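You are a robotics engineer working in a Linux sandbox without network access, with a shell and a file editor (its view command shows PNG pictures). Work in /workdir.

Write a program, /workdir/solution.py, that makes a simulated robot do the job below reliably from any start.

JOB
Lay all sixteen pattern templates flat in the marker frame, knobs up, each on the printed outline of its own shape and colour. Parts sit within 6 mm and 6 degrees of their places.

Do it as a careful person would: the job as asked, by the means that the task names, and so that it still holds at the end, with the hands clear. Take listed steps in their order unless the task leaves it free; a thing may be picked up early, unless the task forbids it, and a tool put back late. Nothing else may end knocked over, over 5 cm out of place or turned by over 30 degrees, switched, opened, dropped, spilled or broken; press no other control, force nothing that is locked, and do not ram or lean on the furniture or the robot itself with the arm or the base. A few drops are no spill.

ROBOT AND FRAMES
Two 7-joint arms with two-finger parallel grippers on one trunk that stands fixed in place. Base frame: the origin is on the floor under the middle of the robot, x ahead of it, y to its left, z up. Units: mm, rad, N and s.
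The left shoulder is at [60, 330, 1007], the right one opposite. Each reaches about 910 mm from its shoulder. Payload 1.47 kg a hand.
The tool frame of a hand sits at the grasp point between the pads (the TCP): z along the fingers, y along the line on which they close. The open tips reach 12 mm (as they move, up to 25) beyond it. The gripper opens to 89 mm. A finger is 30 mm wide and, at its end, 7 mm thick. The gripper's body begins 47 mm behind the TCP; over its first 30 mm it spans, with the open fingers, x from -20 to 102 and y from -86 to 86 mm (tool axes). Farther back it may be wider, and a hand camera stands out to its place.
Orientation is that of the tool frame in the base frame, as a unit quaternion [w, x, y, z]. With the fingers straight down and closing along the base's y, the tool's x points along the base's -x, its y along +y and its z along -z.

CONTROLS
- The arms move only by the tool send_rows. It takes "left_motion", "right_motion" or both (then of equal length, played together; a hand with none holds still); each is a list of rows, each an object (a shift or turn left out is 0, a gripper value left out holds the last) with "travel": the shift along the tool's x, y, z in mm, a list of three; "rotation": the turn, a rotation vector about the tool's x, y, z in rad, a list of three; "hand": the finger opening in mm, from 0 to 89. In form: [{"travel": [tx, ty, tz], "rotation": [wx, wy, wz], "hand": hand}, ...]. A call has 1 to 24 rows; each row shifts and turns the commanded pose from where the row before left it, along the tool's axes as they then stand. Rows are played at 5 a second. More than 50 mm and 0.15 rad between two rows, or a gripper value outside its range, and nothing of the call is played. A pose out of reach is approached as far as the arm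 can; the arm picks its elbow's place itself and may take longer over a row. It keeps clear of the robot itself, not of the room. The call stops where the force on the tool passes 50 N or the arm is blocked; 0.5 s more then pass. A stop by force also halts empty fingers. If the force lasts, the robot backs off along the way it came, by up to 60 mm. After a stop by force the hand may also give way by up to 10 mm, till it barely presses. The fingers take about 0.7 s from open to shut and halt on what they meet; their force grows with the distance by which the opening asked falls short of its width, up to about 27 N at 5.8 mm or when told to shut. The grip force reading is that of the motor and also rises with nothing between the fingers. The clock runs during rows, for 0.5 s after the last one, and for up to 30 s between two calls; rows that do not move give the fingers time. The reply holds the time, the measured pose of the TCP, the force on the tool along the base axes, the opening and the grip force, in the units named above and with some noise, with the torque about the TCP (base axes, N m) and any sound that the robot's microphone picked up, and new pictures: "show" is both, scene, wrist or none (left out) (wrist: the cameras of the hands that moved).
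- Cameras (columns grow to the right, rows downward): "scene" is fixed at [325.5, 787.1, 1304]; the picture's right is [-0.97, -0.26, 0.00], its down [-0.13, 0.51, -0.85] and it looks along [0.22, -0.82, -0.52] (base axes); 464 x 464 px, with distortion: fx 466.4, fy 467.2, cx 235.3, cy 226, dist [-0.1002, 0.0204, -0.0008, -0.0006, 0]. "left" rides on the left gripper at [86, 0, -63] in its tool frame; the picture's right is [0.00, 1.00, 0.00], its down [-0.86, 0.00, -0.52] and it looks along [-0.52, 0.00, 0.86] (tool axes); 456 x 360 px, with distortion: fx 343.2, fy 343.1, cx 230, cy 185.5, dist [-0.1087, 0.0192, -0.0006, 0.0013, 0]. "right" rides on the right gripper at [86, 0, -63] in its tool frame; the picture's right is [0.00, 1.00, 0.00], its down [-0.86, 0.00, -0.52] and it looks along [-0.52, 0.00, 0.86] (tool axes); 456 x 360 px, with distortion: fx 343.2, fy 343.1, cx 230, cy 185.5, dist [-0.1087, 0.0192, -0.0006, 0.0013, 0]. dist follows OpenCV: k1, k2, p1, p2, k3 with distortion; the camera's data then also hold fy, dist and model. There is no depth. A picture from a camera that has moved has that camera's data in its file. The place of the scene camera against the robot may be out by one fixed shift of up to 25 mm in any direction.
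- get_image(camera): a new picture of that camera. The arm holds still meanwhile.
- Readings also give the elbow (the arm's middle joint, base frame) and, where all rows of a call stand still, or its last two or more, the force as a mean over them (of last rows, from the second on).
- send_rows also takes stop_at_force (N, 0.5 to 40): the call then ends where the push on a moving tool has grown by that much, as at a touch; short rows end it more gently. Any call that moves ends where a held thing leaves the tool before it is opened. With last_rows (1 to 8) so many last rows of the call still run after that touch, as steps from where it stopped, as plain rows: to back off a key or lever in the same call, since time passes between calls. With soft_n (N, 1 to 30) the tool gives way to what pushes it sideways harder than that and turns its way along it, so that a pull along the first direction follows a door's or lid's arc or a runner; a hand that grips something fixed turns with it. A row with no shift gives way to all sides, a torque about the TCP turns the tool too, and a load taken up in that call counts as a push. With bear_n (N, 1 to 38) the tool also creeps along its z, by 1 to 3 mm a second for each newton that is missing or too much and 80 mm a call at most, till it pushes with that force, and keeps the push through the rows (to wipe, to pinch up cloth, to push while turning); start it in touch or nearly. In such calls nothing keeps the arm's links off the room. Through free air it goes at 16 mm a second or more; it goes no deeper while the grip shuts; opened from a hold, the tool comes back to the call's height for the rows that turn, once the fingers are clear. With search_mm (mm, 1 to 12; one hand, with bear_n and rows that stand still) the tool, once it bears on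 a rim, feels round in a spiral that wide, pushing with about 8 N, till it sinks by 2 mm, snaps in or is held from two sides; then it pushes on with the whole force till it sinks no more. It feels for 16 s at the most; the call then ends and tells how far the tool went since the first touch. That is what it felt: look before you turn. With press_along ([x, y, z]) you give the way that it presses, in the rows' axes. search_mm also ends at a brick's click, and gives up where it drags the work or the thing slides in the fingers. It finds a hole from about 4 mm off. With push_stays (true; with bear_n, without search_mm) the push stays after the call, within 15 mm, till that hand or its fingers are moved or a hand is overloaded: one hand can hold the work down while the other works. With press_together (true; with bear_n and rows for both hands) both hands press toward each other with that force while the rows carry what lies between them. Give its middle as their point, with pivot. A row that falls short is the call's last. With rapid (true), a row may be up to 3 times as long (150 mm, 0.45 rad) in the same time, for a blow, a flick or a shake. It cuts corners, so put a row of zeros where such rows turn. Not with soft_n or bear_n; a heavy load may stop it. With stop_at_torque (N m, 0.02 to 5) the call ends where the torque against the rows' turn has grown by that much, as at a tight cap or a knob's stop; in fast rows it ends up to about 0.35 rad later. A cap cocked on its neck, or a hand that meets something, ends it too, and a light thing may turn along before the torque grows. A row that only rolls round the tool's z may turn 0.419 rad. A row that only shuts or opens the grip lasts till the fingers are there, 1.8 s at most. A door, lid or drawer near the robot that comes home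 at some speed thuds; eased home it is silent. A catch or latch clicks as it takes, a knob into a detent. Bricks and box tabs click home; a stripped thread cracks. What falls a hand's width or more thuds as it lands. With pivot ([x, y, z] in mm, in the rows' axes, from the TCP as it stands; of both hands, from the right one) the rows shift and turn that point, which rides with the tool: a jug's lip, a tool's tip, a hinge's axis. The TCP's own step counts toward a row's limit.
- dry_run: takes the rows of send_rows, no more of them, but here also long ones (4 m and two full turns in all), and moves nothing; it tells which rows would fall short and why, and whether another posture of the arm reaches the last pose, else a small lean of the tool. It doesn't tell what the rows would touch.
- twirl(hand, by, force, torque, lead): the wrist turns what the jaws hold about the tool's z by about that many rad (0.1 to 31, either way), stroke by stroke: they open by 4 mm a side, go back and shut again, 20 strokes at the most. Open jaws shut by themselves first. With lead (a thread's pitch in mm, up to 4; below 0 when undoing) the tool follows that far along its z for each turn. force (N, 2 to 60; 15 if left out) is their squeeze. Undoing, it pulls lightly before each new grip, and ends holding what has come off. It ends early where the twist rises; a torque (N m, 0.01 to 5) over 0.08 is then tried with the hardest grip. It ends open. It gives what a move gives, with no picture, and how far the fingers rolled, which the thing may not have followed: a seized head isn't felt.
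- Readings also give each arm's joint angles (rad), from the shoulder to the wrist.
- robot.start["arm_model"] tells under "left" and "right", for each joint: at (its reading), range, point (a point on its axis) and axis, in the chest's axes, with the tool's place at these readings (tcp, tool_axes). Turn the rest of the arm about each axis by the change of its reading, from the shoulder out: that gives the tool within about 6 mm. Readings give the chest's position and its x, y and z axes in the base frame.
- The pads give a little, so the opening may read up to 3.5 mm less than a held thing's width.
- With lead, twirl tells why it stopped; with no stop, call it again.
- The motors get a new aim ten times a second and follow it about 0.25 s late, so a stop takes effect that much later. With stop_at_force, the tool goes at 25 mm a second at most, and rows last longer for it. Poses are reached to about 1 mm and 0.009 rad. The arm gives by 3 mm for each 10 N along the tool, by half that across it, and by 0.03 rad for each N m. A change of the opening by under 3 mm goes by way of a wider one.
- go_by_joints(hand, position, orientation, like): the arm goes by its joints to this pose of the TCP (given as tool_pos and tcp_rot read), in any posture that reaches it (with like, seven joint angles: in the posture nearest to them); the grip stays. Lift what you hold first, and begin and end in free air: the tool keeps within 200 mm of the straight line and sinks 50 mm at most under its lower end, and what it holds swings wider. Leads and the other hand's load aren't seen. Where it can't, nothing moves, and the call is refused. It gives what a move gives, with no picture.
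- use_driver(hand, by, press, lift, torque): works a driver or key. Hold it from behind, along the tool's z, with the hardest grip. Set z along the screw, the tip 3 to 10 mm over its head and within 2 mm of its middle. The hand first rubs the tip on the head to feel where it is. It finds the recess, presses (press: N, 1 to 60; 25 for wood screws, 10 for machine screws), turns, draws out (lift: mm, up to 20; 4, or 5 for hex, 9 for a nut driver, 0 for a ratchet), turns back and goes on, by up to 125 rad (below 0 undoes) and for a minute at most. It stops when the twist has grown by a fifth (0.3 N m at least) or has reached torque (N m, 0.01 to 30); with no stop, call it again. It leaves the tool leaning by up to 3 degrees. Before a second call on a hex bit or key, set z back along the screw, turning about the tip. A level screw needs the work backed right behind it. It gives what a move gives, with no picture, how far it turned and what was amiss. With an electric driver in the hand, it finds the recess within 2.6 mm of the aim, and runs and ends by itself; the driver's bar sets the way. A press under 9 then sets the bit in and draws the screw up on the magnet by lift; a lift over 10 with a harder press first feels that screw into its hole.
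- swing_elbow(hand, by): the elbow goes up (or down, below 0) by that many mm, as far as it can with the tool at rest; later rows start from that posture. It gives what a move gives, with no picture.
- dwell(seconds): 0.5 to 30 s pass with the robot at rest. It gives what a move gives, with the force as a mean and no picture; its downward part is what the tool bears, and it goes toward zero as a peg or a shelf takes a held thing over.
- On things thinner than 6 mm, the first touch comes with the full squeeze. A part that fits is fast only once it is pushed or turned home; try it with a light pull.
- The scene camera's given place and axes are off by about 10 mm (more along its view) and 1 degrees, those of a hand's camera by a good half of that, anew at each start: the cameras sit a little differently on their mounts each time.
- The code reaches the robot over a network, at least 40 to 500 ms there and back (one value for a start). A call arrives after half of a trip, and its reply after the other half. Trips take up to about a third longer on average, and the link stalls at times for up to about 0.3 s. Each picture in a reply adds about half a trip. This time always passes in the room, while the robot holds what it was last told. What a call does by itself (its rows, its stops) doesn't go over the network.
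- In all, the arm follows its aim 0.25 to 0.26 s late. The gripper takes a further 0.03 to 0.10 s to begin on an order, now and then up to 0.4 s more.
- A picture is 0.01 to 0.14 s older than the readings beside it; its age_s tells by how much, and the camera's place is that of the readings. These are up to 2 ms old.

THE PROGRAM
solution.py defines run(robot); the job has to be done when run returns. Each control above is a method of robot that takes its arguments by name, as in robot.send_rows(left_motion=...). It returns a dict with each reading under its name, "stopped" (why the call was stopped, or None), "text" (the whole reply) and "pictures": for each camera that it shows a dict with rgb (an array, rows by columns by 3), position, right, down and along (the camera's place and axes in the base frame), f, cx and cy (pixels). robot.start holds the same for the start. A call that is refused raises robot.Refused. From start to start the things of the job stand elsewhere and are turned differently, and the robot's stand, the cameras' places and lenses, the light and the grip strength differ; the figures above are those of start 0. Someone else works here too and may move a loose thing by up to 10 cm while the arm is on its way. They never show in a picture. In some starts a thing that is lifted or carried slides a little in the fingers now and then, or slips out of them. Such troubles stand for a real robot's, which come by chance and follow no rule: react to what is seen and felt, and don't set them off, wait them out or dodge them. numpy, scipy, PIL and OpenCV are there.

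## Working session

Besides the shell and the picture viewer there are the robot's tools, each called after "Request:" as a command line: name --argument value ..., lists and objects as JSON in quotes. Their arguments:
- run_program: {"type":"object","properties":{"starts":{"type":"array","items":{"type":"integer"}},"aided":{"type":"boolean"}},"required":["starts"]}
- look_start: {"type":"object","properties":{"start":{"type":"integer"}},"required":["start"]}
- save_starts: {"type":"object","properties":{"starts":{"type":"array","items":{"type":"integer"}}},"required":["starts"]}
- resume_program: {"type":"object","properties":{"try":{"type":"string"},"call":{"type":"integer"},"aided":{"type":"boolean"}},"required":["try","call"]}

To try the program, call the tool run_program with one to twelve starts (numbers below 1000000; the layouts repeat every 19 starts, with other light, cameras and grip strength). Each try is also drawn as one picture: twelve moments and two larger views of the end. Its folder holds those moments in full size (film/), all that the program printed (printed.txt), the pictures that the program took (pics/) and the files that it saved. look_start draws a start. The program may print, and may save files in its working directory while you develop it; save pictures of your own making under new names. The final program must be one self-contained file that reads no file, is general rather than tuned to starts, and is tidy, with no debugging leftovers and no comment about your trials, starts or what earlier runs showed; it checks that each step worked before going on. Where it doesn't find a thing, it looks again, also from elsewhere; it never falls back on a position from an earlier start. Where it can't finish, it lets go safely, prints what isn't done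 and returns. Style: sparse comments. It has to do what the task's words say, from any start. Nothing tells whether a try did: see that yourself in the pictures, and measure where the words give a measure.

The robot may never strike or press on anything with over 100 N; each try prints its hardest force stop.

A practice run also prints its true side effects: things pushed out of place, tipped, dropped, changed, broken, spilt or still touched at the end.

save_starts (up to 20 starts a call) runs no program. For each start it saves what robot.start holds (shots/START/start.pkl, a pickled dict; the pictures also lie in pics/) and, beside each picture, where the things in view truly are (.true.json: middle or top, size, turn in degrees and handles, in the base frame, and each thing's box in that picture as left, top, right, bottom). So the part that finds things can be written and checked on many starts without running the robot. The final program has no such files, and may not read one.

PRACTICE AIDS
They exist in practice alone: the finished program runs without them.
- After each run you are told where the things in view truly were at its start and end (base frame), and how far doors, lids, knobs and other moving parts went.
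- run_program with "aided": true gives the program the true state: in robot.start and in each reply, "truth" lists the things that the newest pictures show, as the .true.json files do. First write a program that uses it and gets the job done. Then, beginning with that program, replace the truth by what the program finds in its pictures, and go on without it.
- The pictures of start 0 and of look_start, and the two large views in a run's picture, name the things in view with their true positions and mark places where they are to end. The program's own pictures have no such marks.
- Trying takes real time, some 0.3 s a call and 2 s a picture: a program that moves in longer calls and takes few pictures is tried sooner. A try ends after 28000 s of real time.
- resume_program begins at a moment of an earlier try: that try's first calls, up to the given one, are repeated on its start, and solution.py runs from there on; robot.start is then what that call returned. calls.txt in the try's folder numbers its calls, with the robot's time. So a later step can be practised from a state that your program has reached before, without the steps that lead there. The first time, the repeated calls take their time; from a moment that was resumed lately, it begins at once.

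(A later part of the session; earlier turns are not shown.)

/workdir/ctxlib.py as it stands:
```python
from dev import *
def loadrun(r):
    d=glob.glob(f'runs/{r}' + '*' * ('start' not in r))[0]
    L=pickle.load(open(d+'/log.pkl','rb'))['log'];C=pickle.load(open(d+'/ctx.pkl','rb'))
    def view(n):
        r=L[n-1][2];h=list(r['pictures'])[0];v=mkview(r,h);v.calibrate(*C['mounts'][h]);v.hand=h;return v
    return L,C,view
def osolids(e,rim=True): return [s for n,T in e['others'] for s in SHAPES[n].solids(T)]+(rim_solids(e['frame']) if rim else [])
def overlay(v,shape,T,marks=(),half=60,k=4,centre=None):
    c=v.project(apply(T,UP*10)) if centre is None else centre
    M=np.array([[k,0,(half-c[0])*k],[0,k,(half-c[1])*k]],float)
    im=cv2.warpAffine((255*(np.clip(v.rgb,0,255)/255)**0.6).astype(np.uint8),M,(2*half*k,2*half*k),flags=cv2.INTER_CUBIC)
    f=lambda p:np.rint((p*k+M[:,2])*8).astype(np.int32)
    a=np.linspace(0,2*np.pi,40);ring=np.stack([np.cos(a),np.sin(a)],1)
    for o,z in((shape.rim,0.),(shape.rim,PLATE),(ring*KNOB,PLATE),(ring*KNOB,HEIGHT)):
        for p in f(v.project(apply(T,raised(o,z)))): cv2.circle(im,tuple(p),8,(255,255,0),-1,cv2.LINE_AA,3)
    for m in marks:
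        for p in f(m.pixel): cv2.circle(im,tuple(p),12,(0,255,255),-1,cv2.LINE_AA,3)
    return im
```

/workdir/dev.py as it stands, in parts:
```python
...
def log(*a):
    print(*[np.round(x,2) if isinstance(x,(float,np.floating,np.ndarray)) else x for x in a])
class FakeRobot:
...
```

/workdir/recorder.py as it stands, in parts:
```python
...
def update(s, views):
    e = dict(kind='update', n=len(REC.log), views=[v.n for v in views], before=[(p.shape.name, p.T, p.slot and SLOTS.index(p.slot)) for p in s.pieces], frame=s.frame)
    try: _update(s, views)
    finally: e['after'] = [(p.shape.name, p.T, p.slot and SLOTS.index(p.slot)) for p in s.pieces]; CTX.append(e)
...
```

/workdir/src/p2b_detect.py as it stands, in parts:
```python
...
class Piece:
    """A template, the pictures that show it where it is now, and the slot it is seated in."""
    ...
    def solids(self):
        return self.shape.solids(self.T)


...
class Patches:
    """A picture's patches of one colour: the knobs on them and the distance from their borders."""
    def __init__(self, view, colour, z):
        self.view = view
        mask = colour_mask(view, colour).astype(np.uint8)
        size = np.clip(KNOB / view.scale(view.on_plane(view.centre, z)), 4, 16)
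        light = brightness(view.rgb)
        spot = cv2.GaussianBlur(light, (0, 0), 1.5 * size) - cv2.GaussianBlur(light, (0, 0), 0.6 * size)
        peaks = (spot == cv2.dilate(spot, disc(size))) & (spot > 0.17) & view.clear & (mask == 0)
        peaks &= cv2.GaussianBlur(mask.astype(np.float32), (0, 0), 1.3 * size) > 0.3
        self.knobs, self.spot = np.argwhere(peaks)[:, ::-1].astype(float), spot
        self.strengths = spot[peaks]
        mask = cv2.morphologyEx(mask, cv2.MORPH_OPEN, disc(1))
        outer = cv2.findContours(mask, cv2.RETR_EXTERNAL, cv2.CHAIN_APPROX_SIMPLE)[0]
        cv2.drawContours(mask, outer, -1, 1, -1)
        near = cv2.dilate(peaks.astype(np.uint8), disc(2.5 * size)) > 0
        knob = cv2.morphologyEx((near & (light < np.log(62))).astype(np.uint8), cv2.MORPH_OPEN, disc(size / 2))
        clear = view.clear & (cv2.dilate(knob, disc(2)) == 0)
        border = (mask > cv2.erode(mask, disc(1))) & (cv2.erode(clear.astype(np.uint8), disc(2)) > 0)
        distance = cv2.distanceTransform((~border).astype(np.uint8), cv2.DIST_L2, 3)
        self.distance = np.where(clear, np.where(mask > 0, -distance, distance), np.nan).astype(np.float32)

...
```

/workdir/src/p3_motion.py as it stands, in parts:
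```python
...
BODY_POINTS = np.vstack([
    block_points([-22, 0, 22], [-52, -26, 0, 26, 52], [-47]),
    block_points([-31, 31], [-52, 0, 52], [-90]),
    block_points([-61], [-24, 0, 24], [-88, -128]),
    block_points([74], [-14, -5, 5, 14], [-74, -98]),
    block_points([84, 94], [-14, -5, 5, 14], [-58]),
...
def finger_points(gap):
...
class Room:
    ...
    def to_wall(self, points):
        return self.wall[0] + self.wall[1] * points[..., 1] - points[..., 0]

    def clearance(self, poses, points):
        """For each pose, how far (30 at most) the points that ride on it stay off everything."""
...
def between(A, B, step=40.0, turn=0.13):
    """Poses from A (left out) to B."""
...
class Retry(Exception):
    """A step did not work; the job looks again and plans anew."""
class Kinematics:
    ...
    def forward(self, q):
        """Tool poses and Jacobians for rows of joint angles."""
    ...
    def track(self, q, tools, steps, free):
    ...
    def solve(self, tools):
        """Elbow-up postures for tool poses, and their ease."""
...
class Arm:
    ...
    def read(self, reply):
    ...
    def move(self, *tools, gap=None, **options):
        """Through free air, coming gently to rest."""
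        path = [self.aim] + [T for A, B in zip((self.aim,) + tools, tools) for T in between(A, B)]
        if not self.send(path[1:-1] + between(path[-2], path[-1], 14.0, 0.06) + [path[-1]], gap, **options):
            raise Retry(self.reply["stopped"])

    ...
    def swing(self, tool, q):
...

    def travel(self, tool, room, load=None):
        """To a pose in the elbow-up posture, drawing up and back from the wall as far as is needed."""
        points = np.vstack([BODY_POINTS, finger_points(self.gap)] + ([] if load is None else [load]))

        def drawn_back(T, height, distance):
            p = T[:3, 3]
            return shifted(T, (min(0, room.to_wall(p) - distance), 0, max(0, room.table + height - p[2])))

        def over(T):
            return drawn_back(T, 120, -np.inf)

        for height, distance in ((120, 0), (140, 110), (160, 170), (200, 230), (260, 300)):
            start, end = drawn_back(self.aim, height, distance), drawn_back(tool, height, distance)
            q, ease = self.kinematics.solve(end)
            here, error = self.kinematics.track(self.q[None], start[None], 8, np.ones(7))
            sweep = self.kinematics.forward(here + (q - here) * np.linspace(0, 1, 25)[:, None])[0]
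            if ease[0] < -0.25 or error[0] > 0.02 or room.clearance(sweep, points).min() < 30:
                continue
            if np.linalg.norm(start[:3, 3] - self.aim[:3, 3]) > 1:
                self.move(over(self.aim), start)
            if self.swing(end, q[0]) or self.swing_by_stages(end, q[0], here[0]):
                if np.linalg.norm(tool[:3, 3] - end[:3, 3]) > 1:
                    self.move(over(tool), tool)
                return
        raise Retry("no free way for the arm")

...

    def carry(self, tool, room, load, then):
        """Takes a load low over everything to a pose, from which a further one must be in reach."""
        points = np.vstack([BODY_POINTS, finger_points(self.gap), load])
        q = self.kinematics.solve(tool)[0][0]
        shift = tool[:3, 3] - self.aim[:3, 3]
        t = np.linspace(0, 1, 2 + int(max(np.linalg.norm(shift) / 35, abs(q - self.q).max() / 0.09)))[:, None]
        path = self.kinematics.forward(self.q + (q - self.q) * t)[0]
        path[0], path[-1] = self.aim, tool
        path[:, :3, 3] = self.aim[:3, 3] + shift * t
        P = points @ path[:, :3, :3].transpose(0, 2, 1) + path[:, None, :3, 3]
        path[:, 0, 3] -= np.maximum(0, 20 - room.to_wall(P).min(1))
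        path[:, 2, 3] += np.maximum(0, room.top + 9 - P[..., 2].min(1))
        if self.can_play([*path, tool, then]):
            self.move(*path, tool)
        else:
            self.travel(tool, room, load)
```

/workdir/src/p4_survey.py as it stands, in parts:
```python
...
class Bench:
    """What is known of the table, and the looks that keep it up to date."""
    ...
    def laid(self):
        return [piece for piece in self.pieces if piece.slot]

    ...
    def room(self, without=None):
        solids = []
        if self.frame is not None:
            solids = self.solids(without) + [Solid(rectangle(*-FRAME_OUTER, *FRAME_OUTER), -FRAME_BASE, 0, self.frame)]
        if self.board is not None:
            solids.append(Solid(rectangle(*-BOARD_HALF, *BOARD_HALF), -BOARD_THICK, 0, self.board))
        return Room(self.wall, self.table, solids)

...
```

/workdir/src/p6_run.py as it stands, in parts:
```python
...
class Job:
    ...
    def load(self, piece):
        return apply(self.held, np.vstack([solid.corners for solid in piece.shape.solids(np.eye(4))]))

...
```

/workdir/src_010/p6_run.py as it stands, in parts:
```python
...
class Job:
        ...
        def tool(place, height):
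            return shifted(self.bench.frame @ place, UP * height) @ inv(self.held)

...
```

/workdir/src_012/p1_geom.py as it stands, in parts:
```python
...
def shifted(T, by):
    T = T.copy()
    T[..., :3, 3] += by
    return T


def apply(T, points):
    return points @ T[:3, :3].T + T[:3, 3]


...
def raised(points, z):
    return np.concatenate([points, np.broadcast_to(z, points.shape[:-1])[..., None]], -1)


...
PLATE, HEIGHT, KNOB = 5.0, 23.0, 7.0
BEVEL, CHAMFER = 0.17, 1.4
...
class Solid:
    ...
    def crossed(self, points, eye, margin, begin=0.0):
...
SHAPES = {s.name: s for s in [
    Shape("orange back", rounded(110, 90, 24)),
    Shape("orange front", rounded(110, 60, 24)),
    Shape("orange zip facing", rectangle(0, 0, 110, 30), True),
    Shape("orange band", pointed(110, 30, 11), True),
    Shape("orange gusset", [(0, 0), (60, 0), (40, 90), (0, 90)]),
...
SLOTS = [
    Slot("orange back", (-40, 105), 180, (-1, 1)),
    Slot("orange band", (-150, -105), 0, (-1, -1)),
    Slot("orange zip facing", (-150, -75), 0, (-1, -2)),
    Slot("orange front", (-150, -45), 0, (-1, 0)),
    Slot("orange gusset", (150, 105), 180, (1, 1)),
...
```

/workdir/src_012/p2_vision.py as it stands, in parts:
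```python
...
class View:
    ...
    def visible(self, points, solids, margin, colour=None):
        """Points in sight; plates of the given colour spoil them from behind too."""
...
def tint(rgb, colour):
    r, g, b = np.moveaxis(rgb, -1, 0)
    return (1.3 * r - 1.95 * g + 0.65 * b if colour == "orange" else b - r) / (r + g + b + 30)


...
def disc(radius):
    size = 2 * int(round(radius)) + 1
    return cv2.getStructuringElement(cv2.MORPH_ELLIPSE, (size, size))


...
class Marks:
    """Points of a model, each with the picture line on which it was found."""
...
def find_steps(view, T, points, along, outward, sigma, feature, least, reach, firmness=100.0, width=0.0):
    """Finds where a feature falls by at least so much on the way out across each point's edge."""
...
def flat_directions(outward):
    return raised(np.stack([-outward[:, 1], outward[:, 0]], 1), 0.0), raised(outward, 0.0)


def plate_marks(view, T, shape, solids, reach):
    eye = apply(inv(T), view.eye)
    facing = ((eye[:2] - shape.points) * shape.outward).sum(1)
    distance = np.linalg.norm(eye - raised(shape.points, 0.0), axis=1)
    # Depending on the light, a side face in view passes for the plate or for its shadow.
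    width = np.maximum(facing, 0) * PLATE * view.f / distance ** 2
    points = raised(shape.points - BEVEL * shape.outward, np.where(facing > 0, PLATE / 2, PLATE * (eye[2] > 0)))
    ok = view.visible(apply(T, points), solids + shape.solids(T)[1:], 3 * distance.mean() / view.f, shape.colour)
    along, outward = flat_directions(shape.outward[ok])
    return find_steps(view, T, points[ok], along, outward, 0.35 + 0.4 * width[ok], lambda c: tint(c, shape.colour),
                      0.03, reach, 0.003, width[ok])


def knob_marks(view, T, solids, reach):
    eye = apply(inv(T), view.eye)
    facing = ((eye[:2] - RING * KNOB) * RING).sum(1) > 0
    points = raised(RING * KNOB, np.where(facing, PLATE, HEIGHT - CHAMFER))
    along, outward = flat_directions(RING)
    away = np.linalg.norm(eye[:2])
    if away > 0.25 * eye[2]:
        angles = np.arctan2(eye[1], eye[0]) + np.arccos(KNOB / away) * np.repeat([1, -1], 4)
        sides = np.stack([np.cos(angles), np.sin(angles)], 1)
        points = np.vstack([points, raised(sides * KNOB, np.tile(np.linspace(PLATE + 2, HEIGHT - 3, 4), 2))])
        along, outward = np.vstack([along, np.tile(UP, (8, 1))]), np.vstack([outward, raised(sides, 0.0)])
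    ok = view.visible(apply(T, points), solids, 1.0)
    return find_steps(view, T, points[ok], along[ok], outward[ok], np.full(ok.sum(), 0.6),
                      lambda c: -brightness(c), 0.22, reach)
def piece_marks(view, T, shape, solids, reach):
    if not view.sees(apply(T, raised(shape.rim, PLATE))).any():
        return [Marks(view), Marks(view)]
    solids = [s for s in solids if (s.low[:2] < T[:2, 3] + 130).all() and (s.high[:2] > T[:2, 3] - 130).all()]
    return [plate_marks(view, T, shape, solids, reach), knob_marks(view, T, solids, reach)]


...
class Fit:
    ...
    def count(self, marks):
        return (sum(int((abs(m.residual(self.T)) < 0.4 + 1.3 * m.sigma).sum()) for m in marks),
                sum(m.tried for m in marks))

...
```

```bash
cd /workdir; cp -r src src_013; cat > ed.py <<'E'
def sub(p,*pairs):
    s=open(p).read()
    for a,b in pairs:
        assert s.count(a)==1,(p,a,s.count(a))
        s=s.replace(a,b)
    open(p,'w').write(s)
def span(p,a,b,new):
    s=open(p).read();i=s.index(a);j=s.index(b,i) if b else len(s)
    open(p,'w').write(s[:i]+new+s[j:])
E
python - <<'E'
from ed import *
span('src/p3_motion.py',"    def travel(self, tool, room, load=None):","    def carry(self",'''    def joint_ways(self, start, end):
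        """Postures from one tool pose to another: in one swing, and in stages that keep to the line between."""
        q, ease = self.kinematics.solve(end)
        here, error = self.kinematics.track(self.q[None], start[None], 8, np.ones(7))
        if ease[0] > -0.25 and error[0] < 0.02:
            yield np.vstack([here, q])
            t = np.linspace(0, 1, 5)[:, None]
            stages = here + (q - here) * t
            tools = self.kinematics.forward(stages)[0]
            tools[:, :3, 3] = start[:3, 3] + (end - start)[:3, 3] * t
            yield self.kinematics.track(stages, tools, 8, np.ones(7))[0]

    def travel(self, tool, room, load=None):
        """To a pose in the elbow-up posture, drawing up and back from the wall as far as is needed."""
        points = np.vstack([BODY_POINTS, finger_points(self.gap)] + ([] if load is None else [load]))

        def drawn_back(T, height, distance=-np.inf):
            p = T[:3, 3]
            return shifted(T, (min(0, room.to_wall(p) - distance), 0, max(0, room.table + height - p[2])))

        for height, distance in ((120, 0), (140, 110), (160, 170), (200, 230), (260, 300)):
            start, end = drawn_back(self.aim, height, distance), drawn_back(tool, height, distance)
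            for way in self.joint_ways(start, end):
                sweep = np.vstack([np.linspace(a, b, 25) for a, b in zip(way, way[1:])])
                if room.clearance(self.kinematics.forward(sweep)[0], points).min() < 30:
                    continue
                if np.linalg.norm(start[:3, 3] - self.aim[:3, 3]) > 1:
                    self.move(drawn_back(self.aim, 120), start)
                if all(self.swing(T, q) for T, q in zip([*self.kinematics.forward(way)[0][1:-1], end], way[1:])):
                    if np.linalg.norm(tool[:3, 3] - end[:3, 3]) > 1:
                        self.move(drawn_back(tool, 120), tool)
                    return
        raise Retry("no free way for the arm")

''')
sub('src/p2_vision.py',
('''    ok = view.visible(apply(T, points), solids + shape.solids(T)[1:], 3 * distance.mean() / view.f, shape.colour)
    along, outward = flat_directions(shape.outward[ok])
    return find_steps(view, T, points[ok], along, outward, 0.35 + 0.4 * width[ok], lambda c: tint(c, shape.colour),
                      0.03, reach, 0.003, width[ok])
''','''    ok = view.visible(apply(T, points), solids + shape.solids(T)[1:], 3 * distance.mean() / view.f, shape.colour)
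    along, outward = flat_directions(shape.outward[ok])
    return find_steps(view, T, points[ok], along, outward, 0.35 + 0.4 * width[ok], lambda c: tint(c, shape.colour),
                      0.03, reach, 0.003, width[ok])


def shadow_marks(view, T, shape, solids, reach):
    """Where a template lies on another of its colour, its edge shows only by the shadow round it."""
    points = raised(shape.points - BEVEL * shape.outward, PLATE)
    placed = apply(T, points)
    ok = np.zeros(len(points), bool)
    for solid in solids:
        if solid.colour == shape.colour:
            over = placed[:, 2] - solid.high[2]
            ok |= (over > 3.5) & (over < 12) & solid.crossed(placed, view.eye, -1.0, -1.0)
    ok[ok] = view.visible(placed[ok], solids + shape.solids(T)[1:], 1.5)
    along, outward = flat_directions(shape.outward[ok])
    return find_steps(view, T, points[ok], along, outward, np.full(ok.sum(), 0.7), brightness, 0.06, reach)
'''),
('''        return [Marks(view), Marks(view)]
''','''        return [Marks(view)]
'''),
("    return [plate_marks(view, T, shape, solids, reach), knob_marks(view, T, solids, reach)]",
 "    return [plate_marks(view, T, shape, solids, reach), shadow_marks(view, T, shape, solids, reach),\n            knob_marks(view, T, solids + shape.solids(T)[:1] * int(T[2, 2] < 0.5), reach)]"))
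sub('src/p2b_detect.py',
('''        border = (mask > cv2.erode(mask, disc(1))) & (cv2.erode(clear.astype(np.uint8), disc(2)) > 0)
''','''        seams = cv2.Canny((cv2.GaussianBlur(light, (0, 0), 0.8) * 45).astype(np.uint8), 6, 12, L2gradient=True) > 0
        border = (mask > cv2.erode(mask, disc(1))) | (seams & (cv2.erode(mask, disc(3)) > 0))
        border &= cv2.erode(clear.astype(np.uint8), disc(2)) > 0
        self.border = border
'''))
E
cat > t22.py <<'E'
# replays the first update after a call: t22.py RUN:n ...
from ctxlib import *
import dev
def bench_at(r,n):
    L,C,view=loadrun(r);st=pickle.load(open(f'runs/{r}/log.pkl','rb'))['start']
    e=[e for e in C['ctx'] if e['kind']=='update' and e['n']>int(n)][0]
    B=Bench(FakeRobot(st));B.frame,B.board,B.wall=e['frame'],C['board'],C['wall'];B.floor=B.frame[2,3]
    for name,T,k in e['before']:
        p=Piece(SHAPES[name],T);p.slot=None if k is None else SLOTS[k];B.pieces.append(p)
    return B,[view(k) for k in e['views']]
if __name__=='__main__':
    _log=dev.log;dev.log=lambda *a:None if a[0].strip() in('laid','frame') else _log(*a)
    ims=[]
    for a in sys.argv[1:]:
        print('==',a);B,V=bench_at(*a.split(':'));old=list(B.pieces);t=time.time();B.update(V)
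        print('   n',len(B.pieces),'laid',len(B.laid()),round(time.time()-t,1))
        for p in B.pieces:
            if p not in old and not p.slot:
                ims.append(np.vstack([overlay(v,p.shape,p.T,half=55,k=2) for v in (p.views*3)[:3]]))
    if ims: cv2.imwrite('v/a.png',np.hstack(ims)[...,::-1])
E
python t22.py 013_start13:236 013_start15:382 013_start16:187 013_start16:325 013_start12:205
python - <<'E'
from t22 import *
B,V=bench_at('013_start13',236);B2,V2=bench_at('013_start15',426)
ims=[]
for v in V[:2]+V2[:1]:
    p=Patches(v,'orange',766);im=np.clip(v.rgb,0,255).astype(np.uint8);im[p.border]=(255,255,255);ims.append(im)
cv2.imwrite('v/b.png',np.hstack(ims)[...,::-1])
E
```

```text
== 013_start13:236
   found orange gusset [509.77 136.99 765.19] -151.41 0.08 0.59
   n 16 laid 4 1.0
== 013_start15:382
   found orange gusset [572.58  29.26 764.46] 104.94 0.72 0.75
   n 16 laid 3 1.1
== 013_start16:187
   found orange gusset [549.47  53.98 771.85] -29.45 15.69 0.57
   n 16 laid 5 1.3
== 013_start16:325
   unknown [601.66  32.28 759.84] orange 99 None 0
   found orange tab [463.97  32.18 764.23] 88.77 11.61 0.79
   found orange gusset [548.49  53.11 772.05] -29.06 15.23 1.47
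   n 15 laid 5 1.5
== 013_start12:205
   found orange gusset [ 543.21 -108.3   764.07] -75.79 8.38 0.53
   n 16 laid 5 1.1
```

View /workdir/v/b.png

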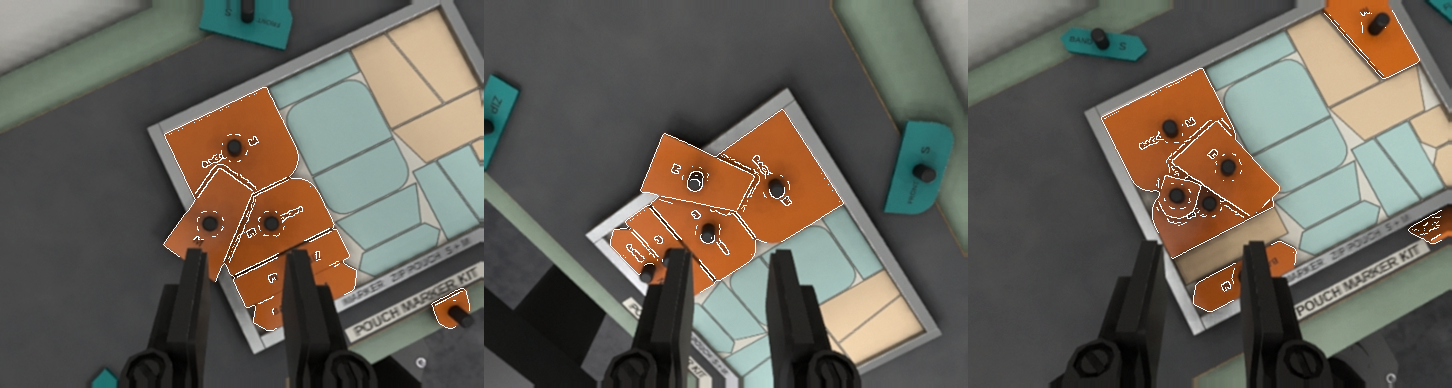

